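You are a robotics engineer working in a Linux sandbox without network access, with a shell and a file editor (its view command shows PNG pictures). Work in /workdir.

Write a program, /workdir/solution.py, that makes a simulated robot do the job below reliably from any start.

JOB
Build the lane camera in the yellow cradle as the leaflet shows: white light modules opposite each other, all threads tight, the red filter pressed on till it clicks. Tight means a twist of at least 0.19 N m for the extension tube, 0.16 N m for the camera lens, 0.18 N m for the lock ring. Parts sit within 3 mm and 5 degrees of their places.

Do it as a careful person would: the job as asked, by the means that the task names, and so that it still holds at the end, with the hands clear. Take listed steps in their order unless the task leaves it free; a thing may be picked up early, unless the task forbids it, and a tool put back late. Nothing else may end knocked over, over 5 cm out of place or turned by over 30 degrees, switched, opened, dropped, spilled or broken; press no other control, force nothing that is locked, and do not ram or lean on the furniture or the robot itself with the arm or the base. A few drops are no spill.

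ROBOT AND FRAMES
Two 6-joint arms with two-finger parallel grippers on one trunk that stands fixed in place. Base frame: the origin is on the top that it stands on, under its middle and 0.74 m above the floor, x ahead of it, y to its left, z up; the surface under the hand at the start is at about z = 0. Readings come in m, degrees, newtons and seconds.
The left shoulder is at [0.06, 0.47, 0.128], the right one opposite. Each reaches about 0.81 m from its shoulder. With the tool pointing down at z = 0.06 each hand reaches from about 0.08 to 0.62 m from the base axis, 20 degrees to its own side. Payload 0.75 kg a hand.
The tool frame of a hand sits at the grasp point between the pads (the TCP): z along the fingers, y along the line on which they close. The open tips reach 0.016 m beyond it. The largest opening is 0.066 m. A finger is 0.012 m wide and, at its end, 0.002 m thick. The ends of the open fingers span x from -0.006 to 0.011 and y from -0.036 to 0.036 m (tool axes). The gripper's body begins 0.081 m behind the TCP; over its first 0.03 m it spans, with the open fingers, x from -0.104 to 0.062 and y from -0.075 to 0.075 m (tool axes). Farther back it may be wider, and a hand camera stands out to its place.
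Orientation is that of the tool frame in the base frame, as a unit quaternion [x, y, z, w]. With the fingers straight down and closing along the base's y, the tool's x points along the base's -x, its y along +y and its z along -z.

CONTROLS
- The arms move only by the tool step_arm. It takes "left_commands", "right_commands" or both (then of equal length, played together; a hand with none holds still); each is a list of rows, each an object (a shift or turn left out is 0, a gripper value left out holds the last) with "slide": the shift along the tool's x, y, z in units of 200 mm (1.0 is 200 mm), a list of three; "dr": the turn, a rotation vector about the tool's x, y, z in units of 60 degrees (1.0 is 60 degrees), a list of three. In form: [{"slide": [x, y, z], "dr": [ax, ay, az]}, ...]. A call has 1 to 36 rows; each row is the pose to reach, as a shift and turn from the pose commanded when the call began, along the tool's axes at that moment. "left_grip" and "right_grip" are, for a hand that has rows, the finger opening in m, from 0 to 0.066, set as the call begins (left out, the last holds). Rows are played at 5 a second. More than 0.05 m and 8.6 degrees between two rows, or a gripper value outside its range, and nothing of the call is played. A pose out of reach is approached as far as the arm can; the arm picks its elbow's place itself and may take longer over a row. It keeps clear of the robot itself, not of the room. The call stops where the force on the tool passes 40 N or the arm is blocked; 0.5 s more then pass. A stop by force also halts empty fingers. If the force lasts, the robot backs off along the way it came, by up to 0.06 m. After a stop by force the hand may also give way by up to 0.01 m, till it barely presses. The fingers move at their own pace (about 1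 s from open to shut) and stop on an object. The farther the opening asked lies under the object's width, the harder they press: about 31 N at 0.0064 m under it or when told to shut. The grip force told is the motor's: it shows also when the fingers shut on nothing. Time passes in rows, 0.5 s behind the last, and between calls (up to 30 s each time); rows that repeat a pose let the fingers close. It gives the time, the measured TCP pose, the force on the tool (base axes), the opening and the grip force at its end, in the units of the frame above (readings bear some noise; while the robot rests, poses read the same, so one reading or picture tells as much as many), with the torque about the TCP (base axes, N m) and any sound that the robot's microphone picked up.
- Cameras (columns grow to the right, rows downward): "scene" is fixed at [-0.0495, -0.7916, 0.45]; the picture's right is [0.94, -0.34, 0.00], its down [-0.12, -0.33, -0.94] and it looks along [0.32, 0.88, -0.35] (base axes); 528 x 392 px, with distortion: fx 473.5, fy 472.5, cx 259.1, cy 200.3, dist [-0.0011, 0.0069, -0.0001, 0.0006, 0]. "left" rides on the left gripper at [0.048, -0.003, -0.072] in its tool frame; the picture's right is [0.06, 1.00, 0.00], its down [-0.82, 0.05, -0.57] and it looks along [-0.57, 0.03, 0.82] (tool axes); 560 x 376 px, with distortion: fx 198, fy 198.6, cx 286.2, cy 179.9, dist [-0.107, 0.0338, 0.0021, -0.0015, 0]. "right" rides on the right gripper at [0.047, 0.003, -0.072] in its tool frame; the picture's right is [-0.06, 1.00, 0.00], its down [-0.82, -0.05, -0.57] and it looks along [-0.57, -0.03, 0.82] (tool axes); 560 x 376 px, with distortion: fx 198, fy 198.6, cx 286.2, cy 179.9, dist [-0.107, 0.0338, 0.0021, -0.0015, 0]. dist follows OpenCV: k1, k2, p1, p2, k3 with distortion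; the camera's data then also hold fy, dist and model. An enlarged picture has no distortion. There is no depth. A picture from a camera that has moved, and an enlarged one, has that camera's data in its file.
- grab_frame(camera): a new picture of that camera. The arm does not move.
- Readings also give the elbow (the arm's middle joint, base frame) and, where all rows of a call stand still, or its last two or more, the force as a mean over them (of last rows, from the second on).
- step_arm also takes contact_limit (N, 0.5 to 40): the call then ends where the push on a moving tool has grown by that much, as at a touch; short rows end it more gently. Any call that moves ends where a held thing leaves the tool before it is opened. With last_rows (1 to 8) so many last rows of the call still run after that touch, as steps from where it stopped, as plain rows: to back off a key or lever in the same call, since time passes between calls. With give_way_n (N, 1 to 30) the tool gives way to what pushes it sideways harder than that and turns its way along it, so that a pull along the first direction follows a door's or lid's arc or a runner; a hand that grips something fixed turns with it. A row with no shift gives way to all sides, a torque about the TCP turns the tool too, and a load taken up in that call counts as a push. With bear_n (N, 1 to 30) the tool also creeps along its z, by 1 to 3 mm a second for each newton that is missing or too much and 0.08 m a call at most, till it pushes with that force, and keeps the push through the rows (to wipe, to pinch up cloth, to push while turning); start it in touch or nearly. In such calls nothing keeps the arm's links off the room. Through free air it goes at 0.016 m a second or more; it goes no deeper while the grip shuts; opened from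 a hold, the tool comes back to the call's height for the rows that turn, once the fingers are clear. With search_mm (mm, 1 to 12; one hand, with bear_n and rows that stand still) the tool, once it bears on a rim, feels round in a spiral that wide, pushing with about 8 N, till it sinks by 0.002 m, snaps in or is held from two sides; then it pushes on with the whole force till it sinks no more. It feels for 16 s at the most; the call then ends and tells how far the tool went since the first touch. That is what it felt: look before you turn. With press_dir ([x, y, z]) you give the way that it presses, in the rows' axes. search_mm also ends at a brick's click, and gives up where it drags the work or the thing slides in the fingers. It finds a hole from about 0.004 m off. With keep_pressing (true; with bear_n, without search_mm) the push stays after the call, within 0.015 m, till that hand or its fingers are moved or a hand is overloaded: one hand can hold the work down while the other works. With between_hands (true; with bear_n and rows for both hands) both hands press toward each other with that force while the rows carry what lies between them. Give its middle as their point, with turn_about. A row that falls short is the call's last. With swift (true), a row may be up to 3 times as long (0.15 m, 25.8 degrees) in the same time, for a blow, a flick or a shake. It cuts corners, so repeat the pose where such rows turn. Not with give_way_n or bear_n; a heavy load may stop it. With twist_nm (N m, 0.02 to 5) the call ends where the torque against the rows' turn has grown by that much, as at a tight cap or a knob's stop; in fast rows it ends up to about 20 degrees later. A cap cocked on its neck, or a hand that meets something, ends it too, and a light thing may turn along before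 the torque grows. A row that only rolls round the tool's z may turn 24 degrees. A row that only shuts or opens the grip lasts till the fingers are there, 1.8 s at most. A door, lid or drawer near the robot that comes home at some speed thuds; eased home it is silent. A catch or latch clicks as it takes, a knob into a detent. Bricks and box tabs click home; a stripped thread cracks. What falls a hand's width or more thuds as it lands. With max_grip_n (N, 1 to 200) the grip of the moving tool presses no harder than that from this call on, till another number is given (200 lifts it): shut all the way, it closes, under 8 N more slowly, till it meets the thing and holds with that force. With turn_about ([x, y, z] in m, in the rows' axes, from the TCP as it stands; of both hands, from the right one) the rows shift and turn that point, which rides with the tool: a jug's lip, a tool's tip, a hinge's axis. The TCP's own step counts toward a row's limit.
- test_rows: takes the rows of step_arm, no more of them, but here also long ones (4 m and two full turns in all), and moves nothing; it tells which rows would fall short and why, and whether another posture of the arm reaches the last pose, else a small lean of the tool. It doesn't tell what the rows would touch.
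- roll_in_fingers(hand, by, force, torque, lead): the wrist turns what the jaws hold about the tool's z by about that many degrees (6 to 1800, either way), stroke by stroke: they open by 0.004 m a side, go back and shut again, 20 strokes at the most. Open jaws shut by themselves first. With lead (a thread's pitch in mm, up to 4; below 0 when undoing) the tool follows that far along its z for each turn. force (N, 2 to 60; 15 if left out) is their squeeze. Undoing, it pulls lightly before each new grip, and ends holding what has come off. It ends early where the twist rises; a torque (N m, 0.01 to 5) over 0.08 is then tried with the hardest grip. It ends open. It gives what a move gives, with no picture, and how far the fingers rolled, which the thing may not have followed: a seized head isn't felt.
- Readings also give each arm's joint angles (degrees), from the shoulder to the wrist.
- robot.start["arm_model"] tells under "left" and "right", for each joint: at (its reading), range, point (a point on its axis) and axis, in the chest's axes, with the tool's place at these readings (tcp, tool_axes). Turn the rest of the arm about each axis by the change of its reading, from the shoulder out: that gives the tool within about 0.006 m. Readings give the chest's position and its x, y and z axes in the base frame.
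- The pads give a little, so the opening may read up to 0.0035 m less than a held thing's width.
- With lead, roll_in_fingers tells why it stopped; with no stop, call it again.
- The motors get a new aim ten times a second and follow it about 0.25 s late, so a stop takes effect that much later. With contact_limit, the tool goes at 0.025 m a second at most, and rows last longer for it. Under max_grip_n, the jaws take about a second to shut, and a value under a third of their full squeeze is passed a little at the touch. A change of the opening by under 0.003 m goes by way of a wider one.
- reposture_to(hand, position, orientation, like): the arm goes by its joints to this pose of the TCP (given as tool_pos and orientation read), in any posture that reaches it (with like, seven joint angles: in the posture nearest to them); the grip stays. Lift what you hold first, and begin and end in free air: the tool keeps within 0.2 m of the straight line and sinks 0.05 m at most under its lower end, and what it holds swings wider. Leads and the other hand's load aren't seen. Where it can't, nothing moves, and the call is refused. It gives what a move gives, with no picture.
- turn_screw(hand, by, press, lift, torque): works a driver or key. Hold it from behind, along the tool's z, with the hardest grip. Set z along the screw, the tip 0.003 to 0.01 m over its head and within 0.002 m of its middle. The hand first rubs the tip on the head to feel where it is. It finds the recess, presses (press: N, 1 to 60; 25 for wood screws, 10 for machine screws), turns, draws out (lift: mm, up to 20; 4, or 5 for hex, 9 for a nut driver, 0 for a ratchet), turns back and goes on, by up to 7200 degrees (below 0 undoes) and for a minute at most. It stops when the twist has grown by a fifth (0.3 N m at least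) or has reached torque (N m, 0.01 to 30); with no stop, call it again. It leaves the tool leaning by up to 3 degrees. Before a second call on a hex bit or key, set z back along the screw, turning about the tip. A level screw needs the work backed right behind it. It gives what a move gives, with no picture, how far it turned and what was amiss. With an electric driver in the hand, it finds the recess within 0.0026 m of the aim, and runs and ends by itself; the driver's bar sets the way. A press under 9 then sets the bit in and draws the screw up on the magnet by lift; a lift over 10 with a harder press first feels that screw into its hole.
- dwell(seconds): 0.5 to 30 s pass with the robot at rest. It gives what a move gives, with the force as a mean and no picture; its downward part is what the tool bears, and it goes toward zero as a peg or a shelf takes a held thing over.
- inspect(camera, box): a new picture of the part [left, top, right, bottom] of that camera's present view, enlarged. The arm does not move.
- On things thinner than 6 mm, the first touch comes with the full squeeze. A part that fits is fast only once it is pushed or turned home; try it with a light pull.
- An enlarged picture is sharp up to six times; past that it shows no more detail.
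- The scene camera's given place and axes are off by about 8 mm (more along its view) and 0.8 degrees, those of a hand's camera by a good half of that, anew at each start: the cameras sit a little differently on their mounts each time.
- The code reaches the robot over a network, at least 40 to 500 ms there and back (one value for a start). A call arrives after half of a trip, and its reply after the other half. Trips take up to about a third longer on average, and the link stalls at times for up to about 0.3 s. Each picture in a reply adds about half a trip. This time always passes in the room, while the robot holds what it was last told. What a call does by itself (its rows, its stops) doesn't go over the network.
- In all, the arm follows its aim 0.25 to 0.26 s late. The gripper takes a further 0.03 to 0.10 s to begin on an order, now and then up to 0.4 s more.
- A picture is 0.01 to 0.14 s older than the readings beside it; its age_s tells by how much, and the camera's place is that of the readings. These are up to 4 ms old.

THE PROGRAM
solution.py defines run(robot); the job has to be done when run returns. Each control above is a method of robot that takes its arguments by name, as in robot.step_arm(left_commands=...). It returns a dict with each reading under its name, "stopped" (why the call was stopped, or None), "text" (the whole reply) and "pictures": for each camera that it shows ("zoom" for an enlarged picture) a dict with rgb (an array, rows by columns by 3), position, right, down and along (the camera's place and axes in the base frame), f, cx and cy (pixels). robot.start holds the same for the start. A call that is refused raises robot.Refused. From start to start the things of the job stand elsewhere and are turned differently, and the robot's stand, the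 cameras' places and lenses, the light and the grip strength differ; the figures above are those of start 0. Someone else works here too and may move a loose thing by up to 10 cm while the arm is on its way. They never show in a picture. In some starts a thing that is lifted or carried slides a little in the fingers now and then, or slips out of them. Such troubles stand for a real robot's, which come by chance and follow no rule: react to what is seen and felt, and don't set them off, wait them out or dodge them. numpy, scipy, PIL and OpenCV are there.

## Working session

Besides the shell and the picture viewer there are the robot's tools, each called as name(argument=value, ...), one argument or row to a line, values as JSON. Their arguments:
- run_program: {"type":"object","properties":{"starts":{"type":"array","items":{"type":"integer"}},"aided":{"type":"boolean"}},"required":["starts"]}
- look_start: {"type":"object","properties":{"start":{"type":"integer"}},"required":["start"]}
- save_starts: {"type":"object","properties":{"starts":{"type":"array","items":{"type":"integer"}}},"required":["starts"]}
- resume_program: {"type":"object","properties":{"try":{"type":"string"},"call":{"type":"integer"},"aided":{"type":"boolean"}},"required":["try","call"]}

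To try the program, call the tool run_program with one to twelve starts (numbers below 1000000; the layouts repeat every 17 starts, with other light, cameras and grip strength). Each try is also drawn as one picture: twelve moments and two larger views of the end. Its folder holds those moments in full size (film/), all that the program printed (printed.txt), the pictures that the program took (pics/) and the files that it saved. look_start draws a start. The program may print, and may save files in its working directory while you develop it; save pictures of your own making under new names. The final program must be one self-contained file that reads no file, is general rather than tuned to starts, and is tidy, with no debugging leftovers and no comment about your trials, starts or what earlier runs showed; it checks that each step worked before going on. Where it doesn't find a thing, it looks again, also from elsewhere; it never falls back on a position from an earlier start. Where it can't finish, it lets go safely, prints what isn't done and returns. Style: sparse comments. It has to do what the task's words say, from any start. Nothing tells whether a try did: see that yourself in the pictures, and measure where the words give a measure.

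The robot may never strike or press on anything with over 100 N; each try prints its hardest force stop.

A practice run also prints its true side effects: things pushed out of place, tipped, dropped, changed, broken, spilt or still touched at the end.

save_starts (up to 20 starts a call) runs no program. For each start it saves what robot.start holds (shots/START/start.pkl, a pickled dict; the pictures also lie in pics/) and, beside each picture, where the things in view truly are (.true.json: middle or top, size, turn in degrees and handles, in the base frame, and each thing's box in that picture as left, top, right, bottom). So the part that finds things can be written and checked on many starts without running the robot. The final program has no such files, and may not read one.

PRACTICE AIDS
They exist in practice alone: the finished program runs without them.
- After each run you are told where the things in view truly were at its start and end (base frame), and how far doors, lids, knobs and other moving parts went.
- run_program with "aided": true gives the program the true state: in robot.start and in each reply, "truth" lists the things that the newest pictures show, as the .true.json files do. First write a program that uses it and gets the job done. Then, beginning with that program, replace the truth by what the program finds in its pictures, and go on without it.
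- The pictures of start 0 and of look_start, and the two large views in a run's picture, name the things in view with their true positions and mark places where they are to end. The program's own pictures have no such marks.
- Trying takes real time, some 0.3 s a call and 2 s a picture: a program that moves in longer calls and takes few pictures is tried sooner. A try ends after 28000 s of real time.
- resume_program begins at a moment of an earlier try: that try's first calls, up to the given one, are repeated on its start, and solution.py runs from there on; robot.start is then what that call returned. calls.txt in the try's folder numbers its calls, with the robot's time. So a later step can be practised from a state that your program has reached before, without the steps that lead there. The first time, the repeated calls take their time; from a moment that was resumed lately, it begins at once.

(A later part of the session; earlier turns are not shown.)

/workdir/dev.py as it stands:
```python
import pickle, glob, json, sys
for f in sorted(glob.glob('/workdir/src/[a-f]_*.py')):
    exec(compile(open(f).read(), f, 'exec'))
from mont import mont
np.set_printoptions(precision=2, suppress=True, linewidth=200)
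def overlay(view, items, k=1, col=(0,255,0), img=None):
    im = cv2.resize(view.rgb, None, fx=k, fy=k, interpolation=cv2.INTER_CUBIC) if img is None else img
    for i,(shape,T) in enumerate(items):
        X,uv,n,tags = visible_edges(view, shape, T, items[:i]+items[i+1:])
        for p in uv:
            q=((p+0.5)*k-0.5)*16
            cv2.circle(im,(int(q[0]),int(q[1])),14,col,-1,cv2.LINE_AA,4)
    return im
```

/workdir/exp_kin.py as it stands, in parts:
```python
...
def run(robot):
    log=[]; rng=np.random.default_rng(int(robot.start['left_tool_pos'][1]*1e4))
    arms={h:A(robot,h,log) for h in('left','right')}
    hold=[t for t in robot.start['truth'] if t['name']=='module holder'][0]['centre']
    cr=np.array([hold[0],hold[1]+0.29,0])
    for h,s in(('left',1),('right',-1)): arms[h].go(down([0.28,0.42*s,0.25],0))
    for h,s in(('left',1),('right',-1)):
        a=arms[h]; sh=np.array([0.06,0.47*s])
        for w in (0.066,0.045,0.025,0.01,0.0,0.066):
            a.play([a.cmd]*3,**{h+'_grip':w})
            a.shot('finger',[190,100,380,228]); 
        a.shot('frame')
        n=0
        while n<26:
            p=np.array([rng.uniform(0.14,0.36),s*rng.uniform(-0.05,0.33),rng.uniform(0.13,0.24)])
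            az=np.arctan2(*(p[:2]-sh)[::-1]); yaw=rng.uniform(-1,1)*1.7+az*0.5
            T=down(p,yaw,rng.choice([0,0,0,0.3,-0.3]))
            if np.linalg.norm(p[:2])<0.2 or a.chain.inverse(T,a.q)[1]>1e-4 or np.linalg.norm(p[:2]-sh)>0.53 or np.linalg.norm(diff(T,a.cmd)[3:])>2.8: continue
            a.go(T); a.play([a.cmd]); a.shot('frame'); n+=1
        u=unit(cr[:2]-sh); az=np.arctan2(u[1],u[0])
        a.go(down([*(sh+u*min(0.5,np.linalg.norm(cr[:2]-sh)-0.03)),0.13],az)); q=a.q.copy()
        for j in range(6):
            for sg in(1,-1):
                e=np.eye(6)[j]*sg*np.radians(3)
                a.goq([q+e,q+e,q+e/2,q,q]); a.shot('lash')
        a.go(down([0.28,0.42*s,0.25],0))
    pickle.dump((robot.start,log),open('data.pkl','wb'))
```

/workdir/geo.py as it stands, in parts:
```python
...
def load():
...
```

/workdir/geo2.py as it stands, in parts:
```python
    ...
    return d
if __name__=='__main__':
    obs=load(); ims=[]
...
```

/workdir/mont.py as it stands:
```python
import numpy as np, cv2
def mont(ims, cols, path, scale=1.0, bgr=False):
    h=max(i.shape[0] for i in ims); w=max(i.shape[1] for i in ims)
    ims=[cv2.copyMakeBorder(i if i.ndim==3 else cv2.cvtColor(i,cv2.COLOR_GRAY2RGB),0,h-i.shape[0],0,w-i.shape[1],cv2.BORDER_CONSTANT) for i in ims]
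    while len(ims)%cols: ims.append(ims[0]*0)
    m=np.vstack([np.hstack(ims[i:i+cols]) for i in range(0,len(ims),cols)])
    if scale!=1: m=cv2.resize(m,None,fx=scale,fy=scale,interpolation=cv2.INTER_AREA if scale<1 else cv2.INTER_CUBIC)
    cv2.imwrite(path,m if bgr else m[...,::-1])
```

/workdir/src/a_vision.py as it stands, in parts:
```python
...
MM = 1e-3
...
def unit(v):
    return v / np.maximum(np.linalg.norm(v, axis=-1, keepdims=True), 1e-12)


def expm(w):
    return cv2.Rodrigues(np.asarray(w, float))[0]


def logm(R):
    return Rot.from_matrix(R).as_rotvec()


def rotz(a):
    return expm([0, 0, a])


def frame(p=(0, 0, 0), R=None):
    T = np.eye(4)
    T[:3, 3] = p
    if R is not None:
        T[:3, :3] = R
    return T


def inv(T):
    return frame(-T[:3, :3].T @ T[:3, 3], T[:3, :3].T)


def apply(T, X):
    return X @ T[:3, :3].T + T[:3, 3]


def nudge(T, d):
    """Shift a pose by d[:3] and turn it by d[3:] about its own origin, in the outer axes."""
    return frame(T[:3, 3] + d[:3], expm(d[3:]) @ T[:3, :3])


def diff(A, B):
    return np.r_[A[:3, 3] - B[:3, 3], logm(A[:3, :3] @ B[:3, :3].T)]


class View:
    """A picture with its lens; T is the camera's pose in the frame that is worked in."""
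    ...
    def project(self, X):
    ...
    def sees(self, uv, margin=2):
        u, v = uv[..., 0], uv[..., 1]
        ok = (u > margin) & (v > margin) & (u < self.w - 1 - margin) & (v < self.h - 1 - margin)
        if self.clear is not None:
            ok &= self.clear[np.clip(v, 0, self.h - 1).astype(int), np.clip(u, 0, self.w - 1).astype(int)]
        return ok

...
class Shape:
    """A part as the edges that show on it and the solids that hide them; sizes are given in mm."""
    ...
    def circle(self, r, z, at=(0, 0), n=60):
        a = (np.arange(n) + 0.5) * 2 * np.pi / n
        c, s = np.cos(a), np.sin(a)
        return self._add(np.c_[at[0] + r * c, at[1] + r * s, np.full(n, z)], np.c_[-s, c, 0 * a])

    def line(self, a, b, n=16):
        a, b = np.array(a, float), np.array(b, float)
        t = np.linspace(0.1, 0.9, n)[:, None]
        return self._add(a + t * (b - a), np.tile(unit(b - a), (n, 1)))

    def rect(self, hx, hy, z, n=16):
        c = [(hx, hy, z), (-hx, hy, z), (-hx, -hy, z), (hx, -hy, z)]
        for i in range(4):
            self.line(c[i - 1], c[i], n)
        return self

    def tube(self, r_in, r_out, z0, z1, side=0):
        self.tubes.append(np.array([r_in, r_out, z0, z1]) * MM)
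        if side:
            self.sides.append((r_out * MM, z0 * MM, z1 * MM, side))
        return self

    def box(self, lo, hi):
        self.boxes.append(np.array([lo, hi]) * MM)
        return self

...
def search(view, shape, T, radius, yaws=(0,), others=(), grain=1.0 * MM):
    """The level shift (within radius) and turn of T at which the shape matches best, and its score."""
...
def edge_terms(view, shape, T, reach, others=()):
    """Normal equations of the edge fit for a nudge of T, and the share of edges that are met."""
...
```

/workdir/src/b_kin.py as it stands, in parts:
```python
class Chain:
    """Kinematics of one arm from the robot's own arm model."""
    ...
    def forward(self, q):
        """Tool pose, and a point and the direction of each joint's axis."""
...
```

View /workdir/tmp/a.png

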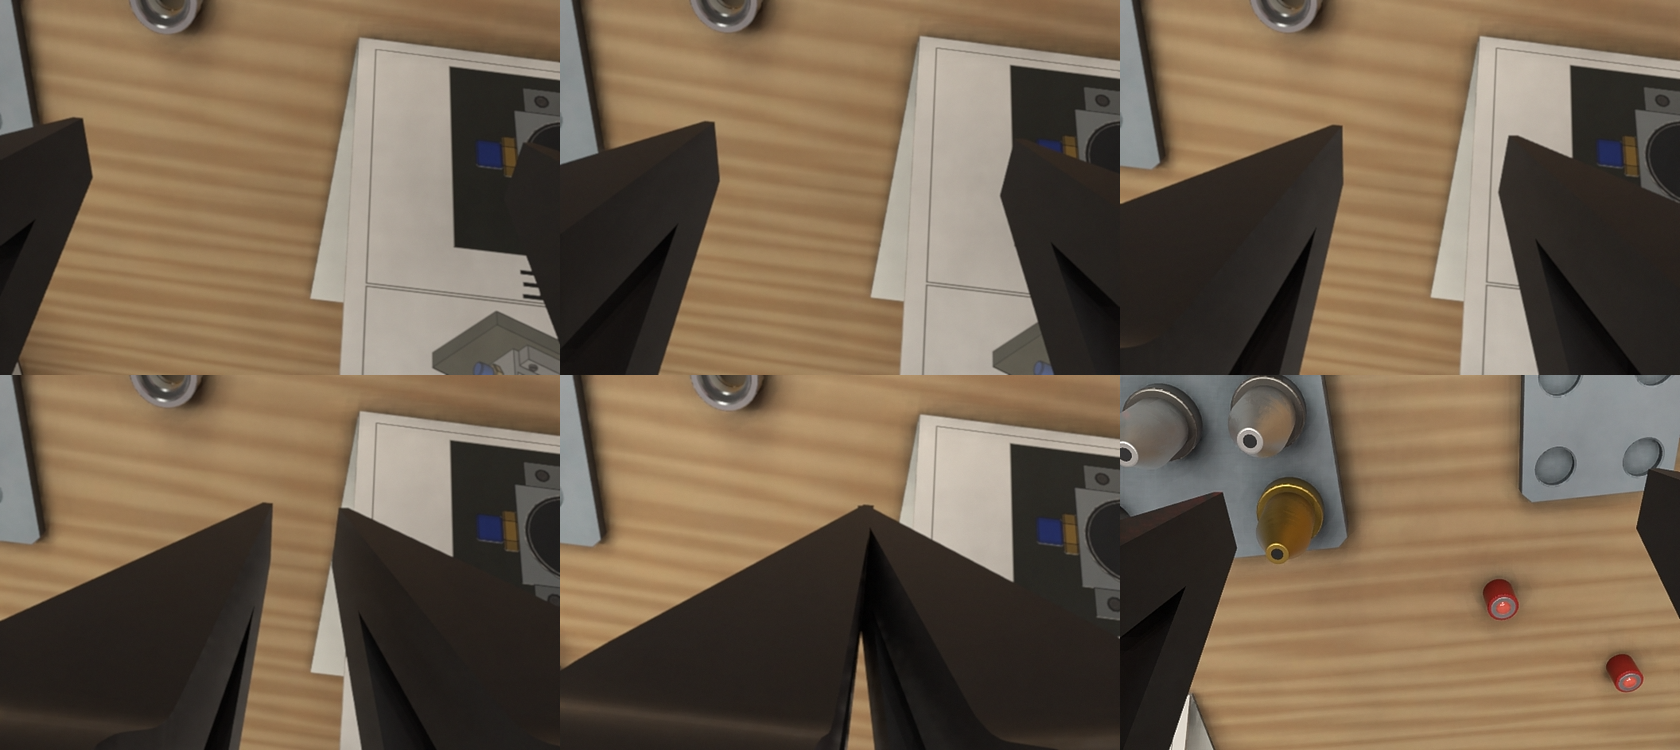

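```bash
cd /workdir; cat > an1.py <<'EOF'
from dev import *
U=Chain.USED
for run in ('009_start9','009_start12','009_start13','009_start30'):
    s,log=pickle.load(open(f'runs/{run}/data.pkl','rb'))
    for h in('left','right'):
        ch=Chain(s,h); E=[];rows=[]; last=np.zeros(6); lashes=[]
        mv=[l for l in log if l[0]=='move' and l[1]==h]
        for i,(_,_,q0,qs,r) in enumerate(mv):
            qj=np.radians(r[h+'_joint angles'])[U]
            T=frame(r[h+'_tool_pos'],Rot.from_quat(r[h+'_orientation']).as_matrix())
            E.append(diff(ch.forward(qj)[0],T))
            seq=np.array([q0]+qs); d=np.diff(seq,axis=0)
            for dd in d: last=np.where(np.abs(dd)>np.radians(0.15),np.sign(dd),last)
            rows.append((np.degrees(qj-qs[-1]),last.copy(),len(qs),np.degrees(qj)))
            if r['stopped']: print('stopped',r['stopped'])
        E=np.array(E)*[1e3,1e3,1e3,57,57,57]
        print(run,h,'FK err mean',E.mean(0),'sd',E.std(0))
        R=[x for x in rows if x[2]==1]
        e=np.array([x[0] for x in R]); sg=np.array([x[1] for x in R])
        co=np.array([np.linalg.lstsq(np.c_[np.ones(len(e)),sg[:,j]],e[:,j],rcond=None)[0] for j in range(6)])
        print('   mean',co[:,0],'fric',co[:,1],'res',(e-co[:,0]-co[:,1]*sg).std(0))
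        if run=='009_start9' and h=='left':
            for x in rows[-14:-1]: print('     ',x[0],x[1])
            for x in rows[7:19]: print('   ',x[0],x[1],x[2],x[3])
EOF
python3 an1.py
```

```text
009_start9 left FK err mean [ 0.12  0.17 -0.06  0.01  0.01 -0.  ] sd [0.25 0.2  0.27 0.06 0.06 0.06]
   mean [-0.01  0.14  0.09 -0.02 -0.01 -0.06] fric [-0.11 -0.35 -0.3  -0.03 -0.16 -0.18] res [0.13 0.16 0.19 0.23 0.17 0.21]
      [ 0.17  0.01 -0.03 -0.4   0.28  0.32] [-1.  1. -1.  1.  1. -1.]
      [ 0.07  0.31 -0.43 -0.3   0.48  0.02] [-1.  1. -1.  1.  1. -1.]
      [-0.03  0.31 -0.43 -0.2   0.48  0.02] [ 1.  1. -1.  1.  1. -1.]
      [-0.03  1.31 -0.43 -0.3   0.18  0.02] [ 1. -1. -1.  1.  1. -1.]
      [-0.03 -0.19 -0.33 -0.2   0.38  0.12] [ 1.  1. -1.  1.  1. -1.]
      [-0.03  0.11 -0.23 -0.3   0.58  0.12] [ 1.  1. -1.  1.  1. -1.]
      [-0.03  0.11 -0.83 -0.3   0.38  0.12] [ 1.  1.  1.  1.  1. -1.]
      [-0.03  0.21 -0.43  0.    0.28  0.02] [ 1.  1.  1. -1.  1. -1.]
      [ 0.07  0.31 -0.43 -0.4   0.48  0.02] [ 1.  1.  1.  1.  1. -1.]
      [-0.03  0.31 -0.43 -0.2   0.48  0.02] [ 1.  1.  1.  1. -1. -1.]
      [-0.03  0.31 -0.43 -0.3   0.08  0.02] [ 1.  1.  1.  1.  1. -1.]
      [ 0.07  0.31 -0.43 -0.2   0.18  0.12] [ 1.  1.  1.  1.  1. -1.]
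      [ 0.07  0.31 -0.33 -0.2   0.18 -0.08] [1. 1. 1. 1. 1. 1.]
    [-0.3  -0.32  0.34  0.16  0.38 -0.6 ] [ 1.  1. -1.  0. -1.  1.] 8 [ 41.   -1.8 101.4   0.2  80.8  96.8]
    [-0.3  -0.22  0.24  0.16  0.38 -0.5 ] [ 1.  1. -1.  0. -1.  1.] 1 [ 41.   -1.7 101.3   0.2  80.8  96.9]
    [-0.    0.75  0.61  0.16 -0.14 -0.48] [-1. -1. -1.  0.  1.  1.] 3 [ 34.7  -3.5  96.9   0.2  87.8 113.8]
    [-0.    0.65  0.61  0.06 -0.14 -0.28] [-1. -1. -1.  0.  1.  1.] 1 [ 34.7  -3.6  96.9   0.1  87.8 114. ]
    [-0.14 -0.07  0.2  -0.11  0.33  0.16] [ 1.  1. -1.  0. -1. -1.] 15 [59.7 17.3 84.6 -0.1 78.6 20.5]
    [-0.14  0.03  0.2  -0.11  0.33  0.06] [ 1.  1. -1.  0. -1. -1.] 1 [59.7 17.4 84.6 -0.1 78.6 20.4]
    [ 0.05  0.92  0.64 -0.13 -0.54 -0.04] [-1. -1. -1.  1.  1. -1.] 4 [ 47.3  16.6  78.    2.2 103.5   7.8]
    [ 0.05  0.82  0.54 -0.03 -0.44 -0.04] [-1. -1. -1.  1.  1. -1.] 1 [ 47.3  16.5  77.9   2.3 103.6   7.8]
    [-0.19  0.69 -0.38  0.02  0.25  0.21] [ 1. -1.  1. -1. -1. -1.] 5 [ 49.3 -12.6 112.6   0.   80.6 -18.1]
    [-0.19  0.49 -0.18  0.02  0.15  0.21] [ 1. -1.  1. -1. -1. -1.] 1 [ 49.3 -12.8 112.8   0.   80.5 -18.1]
    [-0.26 -0.58  0.95  0.01 -0.61 -0.55] [ 1.  1. -1. -1.  1.  1.] 2 [ 54.6  -9.4 102.3   0.   86.9  -9.4]
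    [-0.16 -0.58  0.75  0.01 -0.41 -0.35] [ 1.  1. -1. -1.  1.  1.] 1 [ 54.7  -9.4 102.1   0.   87.1  -9.2]
009_start9 right FK err mean [-0.01  0.16  0.11  0.    0.01  0.02] sd [0.22 0.19 0.27 0.07 0.05 0.06]
   mean [ 0.05 -0.41  0.49 -0.07 -0.2   0.07] fric [-0.05 -0.43 -0.34 -0.04 -0.23 -0.13] res [0.18 0.32 0.21 0.25 0.17 0.25]
009_start12 left FK err mean [-0.28  0.14  0.18  0.   -0.   -0.01] sd [0.23 0.19 0.3  0.05 0.06 0.05]
   mean [ 0.05 -0.21  0.31 -0.04 -0.2   0.05] fric [-0.02 -0.43 -0.33 -0.04 -0.12 -0.12] res [0.18 0.23 0.17 0.22 0.17 0.24]
009_start12 right FK err mean [-0.17  0.13  0.24  0.01  0.   -0.  ] sd [0.21 0.23 0.28 0.07 0.05 0.06]
   mean [ 0.02  0.34 -0.21 -0.11  0.1   0.07] fric [-0.03 -0.43 -0.13  0.06 -0.05 -0.13] res [0.11 0.47 0.82 0.2  0.46 0.18]
009_start13 left FK err mean [ 0.25  0.1  -0.06 -0.01  0.02  0.01] sd [0.21 0.16 0.25 0.07 0.05 0.05]
   mean [-0.06 -0.07  0.23  0.1  -0.16 -0.09] fric [-0.03 -0.46 -0.34 -0.08 -0.19 -0.16] res [0.17 0.2  0.25 0.21 0.22 0.26]
009_start13 right FK err mean [ 0.21 -0.06 -0.01  0.01  0.01  0.01] sd [0.23 0.19 0.23 0.06 0.06 0.05]
   mean [ 0.16  0.14  0.03 -0.39  0.03  0.23] fric [-0.06 -0.29 -0.25 -0.06 -0.14 -0.1 ] res [0.24 0.27 0.23 0.18 0.15 0.27]
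009_start30 left FK err mean [-0.12  0.03  0.14  0.    0.    0.02] sd [0.28 0.18 0.25 0.06 0.05 0.07]
   mean [-0.02 -0.05  0.24 -0.14 -0.18 -0.04] fric [-0.05 -0.48 -0.39 -0.05 -0.18 -0.2 ] res [0.22 0.41 0.5  0.2  0.29 0.27]
009_start30 right FK err mean [ 0.02  0.07  0.03 -0.01  0.01  0.03] sd [0.24 0.2  0.29 0.06 0.06 0.06]
   mean [-0.02  0.16  0.13 -0.07 -0.03 -0.04] fric [-0.04 -0.46 -0.25 -0.07 -0.09 -0.12] res [0.18 0.29 0.27 0.23 0.18 0.22]
```

```bash
cd /workdir; cat > src/c_parts.py <<'EOF'


def cradle_shape():
    s = Shape().rect(45, 60, 6.2, 24).rect(32, 32, 26.4).rect(32, 32, 6.2).rect(22.8, 22.8, 6.2)
    for x in (-1, 1):
        for y in (-1, 1):
            s.circle(4.9, 7.4, (33.1 * x, 49.3 * y), 16).line([32 * x, 32 * y, 6], [32 * x, 32 * y, 26], 6)
    for lo, hi in (([-32, -32], [-23, 32]), ([23, -32], [32, 32]), ([-32, -32], [32, -23]), ([-32, 23], [32, 32])):
        s.box(lo + [0], hi + [25])
    return s


def body_shape():
    s = Shape().rect(22, 22, 46.2).rect(22, 22, 0).circle(17.4, 52).circle(13.05, 52).circle(17.4, 46.2)
    for x in (-22, 22):
        for y in (-22, 22):
            s.line([x, y, 0], [x, y, 46], 10)
    return s.box([-22, -22, 0], [22, 22, 46.2]).tube(13, 17.4, 46, 52)


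POCKETS = [(38.65 * np.cos(k * np.pi / 3), 38.65 * np.sin(k * np.pi / 3)) for k in range(6)]


def housing_shape():
    s = Shape().circle(54, 13.7, n=100).circle(54, 0, n=100).circle(22.9, 28).circle(15.55, 28).circle(22.9, 13.7)
    for at in POCKETS:
        s.circle(10.4, 13.7, at, 30)
    return s.tube(15.5, 54, 0, 13.7).tube(15.5, 22.9, 0, 28)


def module_shape():
    return Shape().circle(10, 19.1).circle(7.8, 20.1).circle(4.8, 20.3).circle(10, 0).tube(0, 10, 0, 19.2, 10)


SHAPES = {
    'cradle': cradle_shape(),
    'body': body_shape(),
    'tube': Shape().circle(16.9, 23).circle(13.9, 23).circle(10.25, 17.4).circle(17, 5.2)
    .tube(13.9, 16.9, 5.2, 23, 6).tube(10.25, 17, 5.2, 17.4),
    'lens': Shape().circle(15, 88).circle(11.1, 88).circle(15, 82.8).circle(21, 33).circle(21, 5.5).circle(19.9, 19.1)
    .circle(12.5, 0).tube(0, 15, 33, 88, 20).tube(0, 21, 5.5, 16, 5).tube(0, 21, 22, 33, 5).tube(0, 12.5, 0, 5.5),
    'housing': housing_shape(),
    'red': module_shape(),
    'white': module_shape(),
    'cover': Shape().circle(54, 3.5, n=100).circle(50.5, 3.5, n=100).circle(23.9, 15).circle(16.4, 15)
    .circle(23.9, 3.5).circle(16.4, 0).tube(16.4, 23.9, 0, 15),
    'ring': Shape().circle(21.85, 13).circle(15.7, 13).circle(15.8, 0).circle(22, 0).tube(15.8, 22, 0, 13, 5),
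    'filter': Shape().circle(15.7, 17).circle(12.5, 15.9).circle(16, 5.5).tube(0, 16, 5.5, 15.8, 5),
}
EOF
cat >> dev.py <<'EOF'
NAMES={'camera body':'body','extension tube':'tube','camera lens':'lens','ring light housing':'housing','red light module':'red','white light module':'white','window cover':'cover','lock ring':'ring','red filter':'filter'}
def truth_items(things):
    out={}
    for t in things:
        if t['name'] in NAMES and t['tilt']<3:
            out[(NAMES[t['name']],round(t['centre'][0],2),round(t['centre'][1],2))]=frame([*t['centre'][:2],t['foot_top_z'][0]],rotz(np.radians(t['yaw'])))
    return out
SC=np.array([1e3,1e3,1e3,57.3,57.3,57.3])
EOF
cat > an2.py <<'EOF'
from dev import *
def campose(v, items, Tinit, coarse=True):
    v.T=Tinit.copy()
    if coarse:
        pairs=[]
        for k,T in items:
            if k not in('housing','cradle','cover','body','filter','ring','red','white'): continue
            sh=SHAPES[k]; c=apply(T,sh.points.mean(0))
            if not v.sees(v.project(c)[None],15)[0] or np.linalg.norm(c-v.T[:3,3])>0.45: continue
            T1,sc=search(v,sh,T,0.03,np.radians([-3,0,3]) if k in('housing','cradle','body') else [0])
            if sc>0.4: pairs.append((c,v.project(apply(T1,sh.points.mean(0)))))
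        if len(pairs)<3: return None
        X=np.array([p[0] for p in pairs]); uv=np.array([p[1] for p in pairs])
        from scipy.optimize import least_squares
        def res(d):
            v.T=nudge(Tinit,d); return np.r_[((v.project(X)-uv)/1.5).ravel(),d/np.array([.008]*3+[.04]*3)]
        v.T=nudge(Tinit,least_squares(res,np.zeros(6),loss='cauchy',x_scale=0.01).x)
    return v.T
def adj(r):
    A=np.eye(6); A[:3,3:]=-np.array([[0,-r[2],r[1]],[r[2],0,-r[0]],[-r[1],r[0],0]]); return A
def bundle(views, items, reaches=(4,3,2,1.5,1,1,.7,.7)):
    T0=[T.copy() for k,T in items]
    for reach in reaches:
        nv,ni=len(views),len(items); N=6*nv+3*ni; H=np.zeros((N,N)); g=np.zeros(N); mets=[]
        for i,v in enumerate(views):
            m=[]
            for j,(k,T) in enumerate(items):
                if np.linalg.norm(T[:3,3]-v.T[:3,3])>0.5: continue
                h,b,met=edge_terms(v,SHAPES[k],T,reach*MM,[(SHAPES[k2],T2) for k2,T2 in items if T2 is not T and np.linalg.norm(T2[:3,3]-T[:3,3])<0.12])
                if met<0.25 and reach<2.5: continue
                m.append(met)
                J=np.zeros((6,N)); J[:,6*i:6*i+6]=-adj(T[:3,3]-v.T[:3,3]); J[[0,1,5],6*nv+3*j+np.arange(3)]=1
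                H+=J.T@h@J; g+=J.T@b
            H[6*i:6*i+6,6*i:6*i+6]+=np.diag(1/np.array([.01]*3+[.05]*3)**2); mets.append((len(m),np.mean(m) if m else 0))
        for j,(k,T) in enumerate(items):
            w=1/np.array([.01,.01,.05] if k=='cradle' else [.0003,.0003,.01])**2; sl=6*nv+3*j+np.arange(3)
            H[sl,sl]+=w; g[sl]+=w*diff(T0[j],T)[[0,1,5]]
        x=np.linalg.solve(H,g)
        for i,v in enumerate(views): v.T=nudge(v.T,x[6*i:6*i+6])
        for j in range(ni):
            d=x[6*nv+3*j:6*nv+3*j+3]; items[j]=(items[j][0],nudge(items[j][1],np.r_[d[:2],0,0,0,d[2]]))
    C=np.linalg.inv(H)
    for i,v in enumerate(views): v.H=H[6*i:6*i+6,6*i:6*i+6]; v.met=mets[i]
    return items
if __name__=='__main__':
  for run in sys.argv[1:]:
    s,log=pickle.load(open(f'runs/{run}/data.pkl','rb'))
    things={}
    for l in log:
        if l[0]!='move': things.update(truth_items(l[2]['truth']))
    hold=[t for t in s['truth'] if t['name']=='module holder'][0]['centre']
    items=[(k[0],T) for k,T in things.items()]+[('cradle',frame([hold[0],hold[1]+0.29,0]))]
    views=[]
    for h in('left','right'):
        fr=[l[2]['pictures'][h]['rgb'] for l in log if l[0]=='frame' and l[1]==h]
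        dark=np.percentile(np.array(fr).max(3),85,axis=0)<95
        clear=cv2.dilate(dark.astype(np.uint8),np.ones((7,7)))==0
        last=np.zeros(6)
        for l in log:
            if l[1]!=h: continue
            if l[0]=='move':
                mv=l
                for dd in np.diff(np.array([l[2]]+l[3]),axis=0): last=np.where(np.abs(dd)>np.radians(0.15),np.sign(dd),last)
            elif l[0] in('frame','lash'):
                v=View(l[2]['pictures'][h]); v.clear=clear; v.side=h; v.tag=l[0]; v.last=last.copy(); v.qc=mv[3][-1]; v.r=mv[4]
                if campose(v,items,v.read) is not None: views.append(v)
    items=bundle(views,items)
    print(run,len(views),'cradle',items[-1][1][:3,3]*1e3,np.degrees(logm(items[-1][1][:3,:3])))
    pickle.dump((s,items,[dict(T=v.T,read=v.read,H=v.H,met=v.met,side=v.side,tag=v.tag,last=v.last,qc=v.qc,r=v.r) for v in views]),open(f'tmp/cam_{run}.pkl','wb'))
    if run.endswith('t9'):
        for v in views:
            if v.side=='left': print(v.tag,diff(v.T,v.read)*SC,np.sqrt(np.diag(np.linalg.inv(v.H)))*SC,v.met[0],round(v.met[1],2))
EOF
time (python3 an2.py 009_start9 009_start12 & python3 an2.py 009_start13 009_start30; wait)
```

```text
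009_start9 72 cradle [301.34 -20.02   0.  ] [0.   0.   0.07]
frame [-3.39 -6.95 -9.36 -2.64  0.56  3.25] [0.16 0.12 0.14 0.04 0.04 0.02] 9 0.55
frame [ -4.94  -2.74 -10.7   -2.27  -0.43   3.01] [0.19 0.14 0.11 0.03 0.03 0.02] 9 0.56
frame [-3.26 -1.81 -8.27 -2.79  0.36  2.22] [0.36 0.42 0.37 0.08 0.08 0.04] 7 0.46
frame [-2.49  0.63 -1.89 -2.87  1.38  1.98] [0.51 0.56 0.33 0.09 0.09 0.05] 7 0.43
frame [-7.89 -7.36 -4.88 -2.39  1.12  3.44] [0.31 0.15 0.17 0.04 0.05 0.03] 10 0.56
frame [ 0.85 -5.56 -4.45 -2.99 -0.04  2.72] [0.36 0.42 0.6  0.1  0.06 0.04] 8 0.53
frame [-3.77  1.47 -2.37 -2.1   1.17  2.  ] [0.35 0.17 0.35 0.05 0.07 0.04] 7 0.41
frame [-1.   -8.07 -5.26 -2.63  1.09  2.5 ] [0.28 0.18 0.19 0.03 0.07 0.02] 9 0.57
frame [-10.7   -4.86 -10.75  -2.54   1.13   3.11] [0.23 0.17 0.16 0.04 0.05 0.03] 9 0.63
frame [-1.09 -6.8  -4.75 -2.29  0.73  3.09] [0.31 0.18 0.28 0.04 0.05 0.03] 8 0.6
frame [-2.6  -4.52 -6.72 -2.55 -0.43  3.08] [0.57 0.36 0.52 0.09 0.08 0.05] 7 0.55
frame [-5.41 -2.56 -0.85 -1.83  1.98  0.87] [0.83 0.55 1.61 0.2  0.15 0.06] 4 0.4
frame [ 0.07 -2.75 -4.83 -2.56  1.4   2.68] [0.23 0.2  0.37 0.03 0.09 0.03] 6 0.52
frame [-1.06  2.41 -2.53 -2.61  0.09  2.59] [0.54 0.45 0.33 0.07 0.1  0.05] 5 0.59
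frame [-0.04 -4.11 -7.11 -1.98  0.8   3.85] [0.14 0.08 0.09 0.02 0.03 0.01] 11 0.63
frame [-4.92 -0.07 -4.8  -2.07  0.99  2.3 ] [0.54 0.63 0.43 0.09 0.08 0.06] 7 0.51
frame [-0.48 -8.61 -6.62 -2.73  1.72  2.41] [0.11 0.11 0.09 0.02 0.03 0.01] 10 0.6
frame [ -2.8  -36.23   4.67   1.46  -3.    -1.66] [1.86 1.12 1.65 0.26 0.28 0.16] 3 0.4
frame [-0.5  -5.74 -6.66 -2.42  0.68  3.07] [0.25 0.19 0.2  0.04 0.05 0.02] 9 0.59
frame [-4.48 -5.2  -1.57 -1.4   0.26  3.25] [0.41 0.42 0.25 0.08 0.07 0.03] 6 0.48
frame [ 0.04 -6.9  -7.2  -2.92  0.44  2.37] [0.27 0.16 0.16 0.03 0.07 0.02] 7 0.6
lash [ -5.72  -6.77 -10.13  -2.66   0.85   3.02] [0.11 0.07 0.05 0.02 0.03 0.01] 13 0.56
lash [ -5.76  -6.83 -10.1   -2.65   0.85   3.01] [0.11 0.08 0.05 0.02 0.03 0.01] 12 0.59
lash [ -5.68  -6.36 -10.68  -2.73   0.79   3.07] [0.1  0.07 0.06 0.02 0.02 0.01] 13 0.6
lash [ -5.79  -7.1  -10.01  -2.66   0.83   2.99] [0.12 0.09 0.06 0.02 0.03 0.01] 11 0.61
lash [ -5.92  -6.79 -10.25  -2.65   0.85   3.03] [0.11 0.07 0.05 0.02 0.03 0.01] 13 0.57
lash [ -6.02  -6.9  -10.2   -2.69   0.86   3.  ] [0.11 0.07 0.06 0.02 0.03 0.01] 13 0.59
lash [ -6.01  -6.92 -10.08  -2.66   0.84   3.03] [0.11 0.07 0.06 0.02 0.03 0.01] 12 0.6
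lash [ -6.08 -11.19  -4.48  -1.19   0.55   2.88] [0.14 0.11 0.08 0.03 0.03 0.01] 10 0.44
lash [ -5.94  -6.6  -10.16  -2.69   0.82   3.04] [0.11 0.07 0.05 0.02 0.02 0.01] 13 0.57
lash [ -5.95 -12.42  -2.78  -0.76   0.55   2.89] [0.14 0.1  0.07 0.03 0.03 0.02] 10 0.44
lash [ -5.88  -6.7  -10.26  -2.67   0.83   3.01] [0.11 0.07 0.06 0.02 0.03 0.01] 12 0.6
lash [ -6.21  -6.8  -10.37  -2.71   0.78   3.01] [0.11 0.07 0.06 0.02 0.03 0.01] 12 0.6
009_start12 58 cradle [301.35  30.88   0.  ] [0.   0.   0.73]
009_start13 68 cradle [250.98 -20.19   0.  ] [0.   0.   0.04]
009_start30 65 cradle [250.84 -19.72   0.  ] [0.  0.  0.1]
real	2m45.026s
user	5m25.300s
sys	0m1.363s
```

```bash
cd /workdir; cat > an3.py <<'EOF'
from dev import *
from scipy.optimize import least_squares
U=Chain.USED
def skew(r): return np.array([[0,-r[2],r[1]],[r[2],0,-r[0]],[-r[1],r[0],0]])
def basis(ch,q,Tc):
    T,P,A=ch.forward(q); c=Tc[:3,3]; B={}
    Jc=np.vstack([np.cross(A,c-P).T,A.T])
    B['off']=Jc*np.radians(1)
    M=np.zeros((6,6)); M[:3,:3]=T[:3,:3]*1e-3; M[3:,3:]=T[:3,:3]*np.radians(1); B['mount']=M
    # gravity torque from point masses
    ms=[(1,(P[1]+P[2])/2,0.8),(2,(P[2]+P[3])/2,0.35),(3,(P[3]+P[4])/2,0.4),(4,(P[4]+P[5])/2,0.15),(5,apply(T,np.array([-0.005,0,-0.105])),0.6)]
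    tau=np.array([sum(np.cross(x-P[j],[0,0,-9.81*m])@A[j] for k,x,m in ms if k>=j) for j in range(6)])
    B['grav']=(Jc*tau*np.radians(1))[:,1:5]
    b=np.zeros((6,6)); b[:3,:3]=np.eye(3)*1e-3; b[3:,3:]=np.eye(3)*np.radians(1); b[:3,3:]=-skew(c-P[0])*np.radians(1); B['base']=b
    B['gain']=Jc*(q-np.radians([40,0,90,0,85,0]))*0.01
    B['sin']=np.c_[Jc*np.sin(q),Jc*np.cos(q)]*np.radians(1)
    B['len']=np.array([np.r_[unit(P[2]-P[1]),0,0,0],np.r_[unit(P[4]-P[2]),0,0,0],np.r_[unit(P[5]-P[4]),0,0,0]]).T*1e-3
    B['sign']=(Jc*np.tanh(tau/0.05)*np.radians(1))[:,3:5]
    return B,tau
SD=dict(off=2,mount=np.array([4,4,4,.5,.5,.5]),grav=1,base=np.array([3,3,3,.5,.5,.5]),gain=2,sin=1,len=3,sign=1)
if __name__=='__main__':
  for terms in (['off','mount'],['off','mount','grav'],['off','mount','grav','base'],['off','mount','grav','gain'],['off','mount','grav','sign'],['off','mount','grav','len']):
    print(terms)
    for run in ('009_start9','009_start12','009_start13','009_start30'):
        s,items,V=pickle.load(open(f'tmp/cam_{run}.pkl','rb'))
        for h in('left','right'):
            ch=Chain(s,h); X=[];Y=[];L=[]; nl=0
            for v in V:
                if v['side']!=h or v['met'][0]<5 or v['met'][1]<0.5: continue
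                nl+=v['tag']=='lash'
                if v['tag']=='lash' and nl>2: continue
                q=np.radians(v['r'][h+'_joint angles'])[U]; B,tau=basis(ch,q,v['T'])
                X.append(np.hstack([B[t] for t in terms])); Y.append(diff(v['T'],v['read']))
                L.append(np.linalg.cholesky(np.linalg.inv(np.linalg.inv(v['H'])*4+np.diag([.0002]*3+[.0005]*3)**2)).T)
            X,Y,L=map(np.array,(X,Y,L)); sd=np.concatenate([SD[t]*np.ones(B[t].shape[1]) for t in terms])
            f=lambda x: np.r_[np.einsum('nij,nj->ni',L,Y-X@x).ravel(),x/sd]
            x=least_squares(f,np.zeros(len(sd)),loss='soft_l1',f_scale=2).x
            r=(Y-X@x)*SC
            print('  ',run[9:],h[0],len(Y),np.median(np.abs(r),axis=0)*1.48, x if terms[-1] in('grav','gain','sign') else '')
EOF
python3 an3.py
```

```text
['off', 'mount']
   9 l 17 [1.22 0.98 2.19 0.26 0.19 0.08] 
   9 r 26 [2.27 1.77 1.35 0.36 0.45 0.09] 
   12 l 2 [1.15 0.76 7.63 0.25 0.35 0.08] 
   12 r 21 [1.9  1.41 1.46 0.29 0.36 0.13] 
   13 l 16 [1.49 1.46 1.22 0.16 0.19 0.15] 
   13 r 25 [2.78 1.13 1.14 0.23 0.56 0.09] 
   30 l 16 [1.15 0.99 1.28 0.27 0.25 0.04] 
   30 r 20 [2.05 1.01 1.07 0.22 0.51 0.1 ] 
['off', 'mount', 'grav']
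   9 l 17 [1.18 1.38 1.65 0.22 0.2  0.07] [-0.1  -1.09  2.51  1.96 -1.92  2.55 -1.83 -1.45  7.47  0.06 -0.38 -0.17  0.09 -0.45  0.35 -0.12]
   9 r 26 [2.3  1.65 1.32 0.29 0.46 0.08] [-1.2  -0.37  1.17  2.04  1.32  0.2  -5.85 -4.27  3.99  0.26  0.36  0.38  0.   -0.3   0.5  -0.25]
   12 l 2 [0.46 0.7  0.86 0.16 0.13 0.07] [-0.6  20.02  1.07 -2.09  4.15 -5.82  7.42 -3.63 11.18 -2.47 -0.56  0.22 -2.71 -1.61 -0.05  0.33]
   12 r 21 [1.79 1.82 1.51 0.3  0.37 0.13] [-1.41 -0.86 -0.27  3.37  1.96 -2.33 -4.47 -5.24  2.78 -0.22 -0.03 -0.38 -0.01 -0.1   1.42  0.9 ]
   13 l 16 [1.5  1.41 0.86 0.18 0.2  0.15] [-0.33 -0.14  2.14  1.18 -0.19 -1.04  5.66  0.98 -5.08  0.77 -0.03  0.12  0.02 -0.66 -0.02  0.59]
   13 r 25 [2.67 1.15 0.97 0.25 0.49 0.11] [-1.19 -0.47  0.34  2.15  0.92 -1.91 -1.29 -1.93  5.61 -0.21 -0.33  0.15 -0.04 -0.08  0.43  0.07]
   30 l 16 [1.18 0.9  1.32 0.22 0.25 0.03] [ -0.41  -0.04  -0.37   1.46  -0.48  -1.08  -0.36  -2.94 -11.44  -0.21   0.71   0.52  -0.     0.12   0.04  -0.74]
   30 r 20 [2.15 1.03 0.97 0.21 0.53 0.09] [-1.09 -0.48  0.76  2.02  1.17 -2.03 -8.14 -0.63  1.55 -0.1   0.01  0.27 -0.02 -0.28  0.12  0.89]
['off', 'mount', 'grav', 'base']
   9 l 17 [0.39 1.47 0.74 0.08 0.13 0.03] 
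   9 r 26 [1.52 1.13 1.2  0.25 0.33 0.06] 
   12 l 2 [0.22 0.45 0.52 0.1  0.06 0.04] 
   12 r 21 [2.16 1.48 1.13 0.27 0.43 0.13] 
   13 l 16 [1.04 1.5  0.49 0.15 0.2  0.11] 
   13 r 25 [1.16 0.53 0.58 0.18 0.19 0.07] 
   30 l 16 [0.87 0.82 0.86 0.13 0.18 0.05] 
   30 r 20 [0.84 0.86 0.49 0.2  0.19 0.1 ] 
['off', 'mount', 'grav', 'gain']
   9 l 17 [1.26 1.24 1.43 0.17 0.15 0.16] [-0.48 -2.14  3.43  2.05 -1.64  2.4  -1.74 -2.09  9.3  -0.02 -0.45 -0.14  0.25 -0.73  0.36  1.99  1.28 -0.07  1.29  0.05  2.05  0.16]
   9 r 26 [2.19 1.39 1.11 0.21 0.44 0.07] [-1.34  0.53  0.35  2.08  1.68  0.04 -5.54 -4.38  5.82  0.25  0.39  0.51 -0.2  -0.17 -0.21 -1.12  0.65  1.83 -0.03 -1.11 -1.07 -0.03]
   12 l 2 [0.54 0.36 0.43 0.08 0.12 0.  ] [ 0.95  3.79  1.54 -2.05  1.47 -5.55  1.52 -2.52 -0.15 -2.6  -0.56  0.22 -0.38 -0.06  0.05  0.3  -5.85 -0.79  9.75 -0.35 -0.28  0.69]
   12 r 21 [1.98 1.84 1.72 0.41 0.4  0.15] [-1.5  -0.25 -0.97  3.4   1.88 -2.38 -4.63 -4.99  2.62 -0.18 -0.02 -0.32 -0.16  0.14  1.    0.8   0.3   1.2  -0.09 -0.   -0.03 -0.12]
   13 l 16 [1.55 0.7  0.77 0.17 0.19 0.13] [-0.55 -0.78  1.53  1.26 -0.08 -1.07  5.4   0.66 -4.34  0.7   0.01  0.13  0.12 -0.49 -0.35  1.21  0.78 -0.23  0.62 -0.48  1.1   0.16]
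   13 r 25 [2.78 1.22 0.98 0.22 0.45 0.13] [-1.24 -1.51  1.28  2.17  0.99 -2.06 -1.25 -1.94  5.98 -0.22 -0.34  0.29  0.2  -0.36  0.63  0.24  0.3  -2.46 -0.25  0.4  -0.32  0.03]
   30 l 16 [1.49 1.23 1.   0.26 0.25 0.07] [ -0.5   -0.55   0.05   1.46  -0.35  -1.25  -0.31  -3.22 -10.55  -0.23   0.71   0.36   0.08  -0.02  -0.62   0.11   0.36  -0.13   0.52  -0.66   0.54   0.01]
   30 r 20 [2.12 0.96 1.   0.22 0.53 0.13] [-1.17 -0.6   0.73  2.03  1.37 -2.08 -8.17 -0.52  2.68 -0.08  0.01  0.32  0.   -0.32  0.18  0.91  0.34 -0.16 -0.02 -0.02 -0.28 -0.02]
['off', 'mount', 'grav', 'sign']
   9 l 17 [1.18 1.41 1.66 0.21 0.22 0.06] [-0.1  -1.07  2.54  1.96 -1.89  2.54 -1.82 -1.44  7.48  0.07 -0.4  -0.18  0.09 -0.47 -0.32 -0.43  0.12  0.04]
   9 r 26 [2.38 1.66 1.32 0.3  0.46 0.07] [-1.22 -0.44  0.86  2.02  1.35  0.24 -5.94 -4.18  4.14  0.23  0.4   0.32  0.01 -0.21  0.11  0.87  0.06 -0.17]
   12 l 2 [0.51 0.64 0.78 0.14 0.14 0.06] [-0.68 20.87  1.31 -2.81  4.22 -5.93  8.26 -7.73  7.97 -0.83 -0.38  0.26 -2.85 -1.48 -0.05  0.14 -0.57  1.86]
   12 r 21 [1.83 1.86 1.63 0.29 0.39 0.13] [-1.41 -0.87 -0.02  3.35  1.96 -2.36 -4.61 -5.16  2.89 -0.22 -0.07 -0.34 -0.01 -0.17 -0.49 -0.31  0.22  0.14]
   13 l 16 [1.54 1.3  0.85 0.23 0.17 0.14] [-0.33 -0.13  2.25  1.2  -0.34 -1.06  5.43  0.97 -5.83  0.76 -0.05  0.1   0.02 -0.65 -1.26 -0.13  0.19  0.13]
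   13 r 25 [2.63 1.13 0.97 0.23 0.49 0.11] [-1.19 -0.47  0.31  2.15  0.92 -1.93 -1.29 -1.9   5.58 -0.21 -0.34  0.17 -0.04 -0.06 -0.09  0.27  0.06 -0.03]
   30 l 16 [1.13 0.87 1.29 0.24 0.27 0.03] [ -0.41  -0.05  -0.3    1.48  -0.47  -1.14  -0.34  -2.96 -11.5   -0.23   0.71   0.47  -0.     0.1    0.36  -0.17  -0.06  -0.08]
   30 r 20 [1.86 1.   0.96 0.21 0.49 0.09] [-1.11 -0.49  0.71  2.03  1.16 -2.04 -8.24 -0.57  1.49 -0.09  0.01  0.26 -0.02 -0.26 -0.9   0.67  0.14  0.02]
['off', 'mount', 'grav', 'len']
   9 l 17 [1.55 1.57 0.87 0.18 0.13 0.06] 
   9 r 26 [2.24 1.57 1.32 0.3  0.44 0.08] 
   12 l 2 [0.43 0.65 0.8  0.15 0.12 0.07] 
   12 r 21 [1.81 1.74 1.52 0.33 0.37 0.13] 
   13 l 16 [1.83 0.96 0.86 0.18 0.19 0.15] 
   13 r 25 [2.61 1.2  0.88 0.25 0.5  0.11] 
   30 l 16 [1.27 0.97 0.98 0.31 0.29 0.04] 
   30 r 20 [1.95 0.99 1.   0.25 0.54 0.09] 
```

```bash
cd /workdir; cat > an4.py <<'EOF'
from an3 import *
import an3
def basis2(ch,q,Tc):
    B,tau=basis(ch,q,Tc); T,P,A=ch.forward(q); c=Tc[:3,3]
    R=np.eye(3); cols=[]
    for i in range(6):
        b=np.zeros((6,6)); b[:3,:3]=R*1e-3; b[3:,3:]=R*np.radians(1); b[:3,3:]=-skew(c-P[i])@R*np.radians(1)
        B[f'l{i}']=b; R=R@expm(ch.axis[i]*(q[i]-ch.at[i]))
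    d=Tc[2,3]/-Tc[2,2]
    B['foc']=np.r_[Tc[:3,2]*d*0.01,0,0,0][:,None]
    Jc=B['off']
    for j in range(6): B[f's{j}']=np.c_[Jc[:,j]*np.sin(q[j]),Jc[:,j]*np.cos(q[j])]; B[f'd{j}']=np.c_[Jc[:,j]*np.sin(2*q[j]),Jc[:,j]*np.cos(2*q[j])]
    return B
for i in range(6): SD[f'l{i}']=np.array([2,2,2,.7,.7,.7]); SD[f's{i}']=1; SD[f'd{i}']=1
SD['foc']=2
D=[]
for run in ('009_start9','009_start12','009_start13','009_start30'):
    s,items,V=pickle.load(open(f'tmp/cam_{run}.pkl','rb'))
    for h in('left','right'):
        ch=Chain(s,h); X=[];Y=[];L=[]; nl=0
        for v in V:
            if v['side']!=h or v['met'][0]<5 or v['met'][1]<0.5: continue
            nl+=v['tag']=='lash'
            if v['tag']=='lash' and nl>2: continue
            q=np.radians(v['r'][h+'_joint angles'])[U]
            X.append(basis2(ch,q,v['T'])); Y.append(diff(v['T'],v['read']))
            L.append(np.linalg.cholesky(np.linalg.inv(np.linalg.inv(v['H'])*4+np.diag([.0002]*3+[.0005]*3)**2)).T)
        if len(Y)>5: D.append((run[9:]+h[0],X,np.array(Y),np.array(L)))
def test(terms,verbose=False):
    R=[];cost=0
    for name,B,Y,L in D:
        X=np.array([np.hstack([b[t] for t in terms]) for b in B]); sd=np.concatenate([SD[t]*np.ones(B[0][t].shape[1]) for t in terms])
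        A=(L@X).reshape(-1,len(sd)); y=np.einsum('nij,nj->ni',L,Y).ravel(); w=np.ones(len(y))
        for _ in range(15):
            x=np.linalg.solve(A.T@(A*w[:,None])+np.diag(1/sd**2),A.T@(w*y)); w=1/(1+((y-A@x)/2.5)**2)
        cost+=np.log(1+((y-A@x)/2.5)**2).sum(); R.append((Y-X@x)*SC)
        if verbose: print('    ',name,np.median(np.abs(R[-1]),axis=0)*1.48,x)
    print(terms,round(cost),np.median(np.abs(np.vstack(R)),axis=0)*1.48)
base=['off','mount']
test(base)
for t in ['foc','grav']+[f'l{i}' for i in range(6)]+[f's{i}' for i in range(6)]: test(base+[t])
test(base+[f'l{i}' for i in range(6)])
test(base+[f'l{i}' for i in range(6)]+['foc'])
test(base+[f'l{i}' for i in range(6)]+['grav'])
test(base+['sin'])
EOF
python3 an4.py
```

```text
['off', 'mount'] 558 [1.91 1.28 1.31 0.26 0.34 0.09]
['off', 'mount', 'foc'] 546 [1.89 1.31 1.19 0.24 0.33 0.09]
['off', 'mount', 'grav'] 535 [1.84 1.25 1.2  0.23 0.36 0.09]
['off', 'mount', 'l0'] 329 [1.21 0.95 0.9  0.19 0.25 0.06]
['off', 'mount', 'l1'] 438 [1.14 1.11 1.26 0.22 0.25 0.07]
['off', 'mount', 'l2'] 473 [1.52 1.03 1.34 0.21 0.31 0.07]
['off', 'mount', 'l3'] 471 [1.43 1.08 1.2  0.23 0.28 0.09]
['off', 'mount', 'l4'] 465 [1.42 1.17 1.1  0.23 0.26 0.09]
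['off', 'mount', 'l5'] 464 [1.34 1.09 1.22 0.23 0.27 0.09]
['off', 'mount', 's0'] 536 [1.84 1.36 1.27 0.24 0.33 0.1 ]
['off', 'mount', 's1'] 545 [1.81 1.27 1.19 0.23 0.34 0.1 ]
['off', 'mount', 's2'] 555 [1.88 1.18 1.23 0.23 0.35 0.09]
['off', 'mount', 's3'] 552 [1.94 1.23 1.25 0.25 0.34 0.09]
['off', 'mount', 's4'] 554 [1.89 1.27 1.3  0.26 0.33 0.09]
['off', 'mount', 's5'] 553 [1.92 1.25 1.31 0.25 0.33 0.09]
['off', 'mount', 'l0', 'l1', 'l2', 'l3', 'l4', 'l5'] 266 [1.18 0.83 0.81 0.2  0.22 0.06]
['off', 'mount', 'l0', 'l1', 'l2', 'l3', 'l4', 'l5', 'foc'] 264 [1.08 0.79 0.8  0.19 0.22 0.06]
['off', 'mount', 'l0', 'l1', 'l2', 'l3', 'l4', 'l5', 'grav'] 259 [1.16 0.86 0.83 0.19 0.21 0.06]
['off', 'mount', 'sin'] 492 [1.87 1.24 1.1  0.24 0.34 0.09]
```

```bash
cd /workdir; cat > an5.py <<'EOF'
from dev import *
from scipy.optimize import least_squares
s,log=pickle.load(open('runs/009_start9/data.pkl','rb'))
def fviews(log,h):
    out=[]
    for l in log:
        if l[1]!=h: continue
        if l[0]=='move': r=l[4]
        if l[0]=='finger':
            v=View(l[2]['pictures']['zoom']); T=frame(r[h+'_tool_pos'],Rot.from_quat(r[h+'_orientation']).as_matrix())
            v.T=inv(T)@v.read; v.width=r[h+'_width']; out.append(v)
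    return out
if __name__=='__main__':
    V=fviews(log,'left')
    print([v.width for v in V], V[0].T[:3]*1e3, V[0].f)
    pts={'A':[(83,119),(154,122),(222,126)],'A2':[(76,118),(147,121),(215,125)],'B':[(92,177),(159,181),(223,183)]}
    for k,uv in pts.items():
        def res(X): return np.concatenate([v.project(X-[0,v.width/2,0])-p for v,p in zip(V,uv)])
        r=least_squares(res,[0,0,0.01],x_scale=0.01); print(k,r.x*1e3,r.fun)
    f=[l[2]['pictures']['left']['rgb'] for l in log if l[0]=='frame' and l[1]=='left']
    g=np.median(np.array(f),axis=0).astype(np.uint8)
    g=(255*(g/255.)**0.5).astype(np.uint8)
    mont([g,(255*(V[2].rgb/255.)**0.45).astype(np.uint8)],2,'tmp/a.png',1.5)
EOF
python3 an5.py
```

```text
[0.066, 0.045, 0.0251, 0.01, 0.0, 0.0659] [[  57.58 -816.36 -574.67   48.05]
 [ 998.34   47.8    32.12   -4.24]
 [   1.25 -575.56  817.76  -72.19]] [559.6 559.6]
A [13.2   1.35  4.78] [ 0.16 -0.18 -0.32  0.34  0.17 -0.16]
A2 [13.25  0.31  4.89] [ 0.16 -0.19 -0.33  0.34  0.17 -0.15]
B [3.74 1.52 4.24] [ 0.19  0.19 -0.38 -0.63  0.19  0.44]
```

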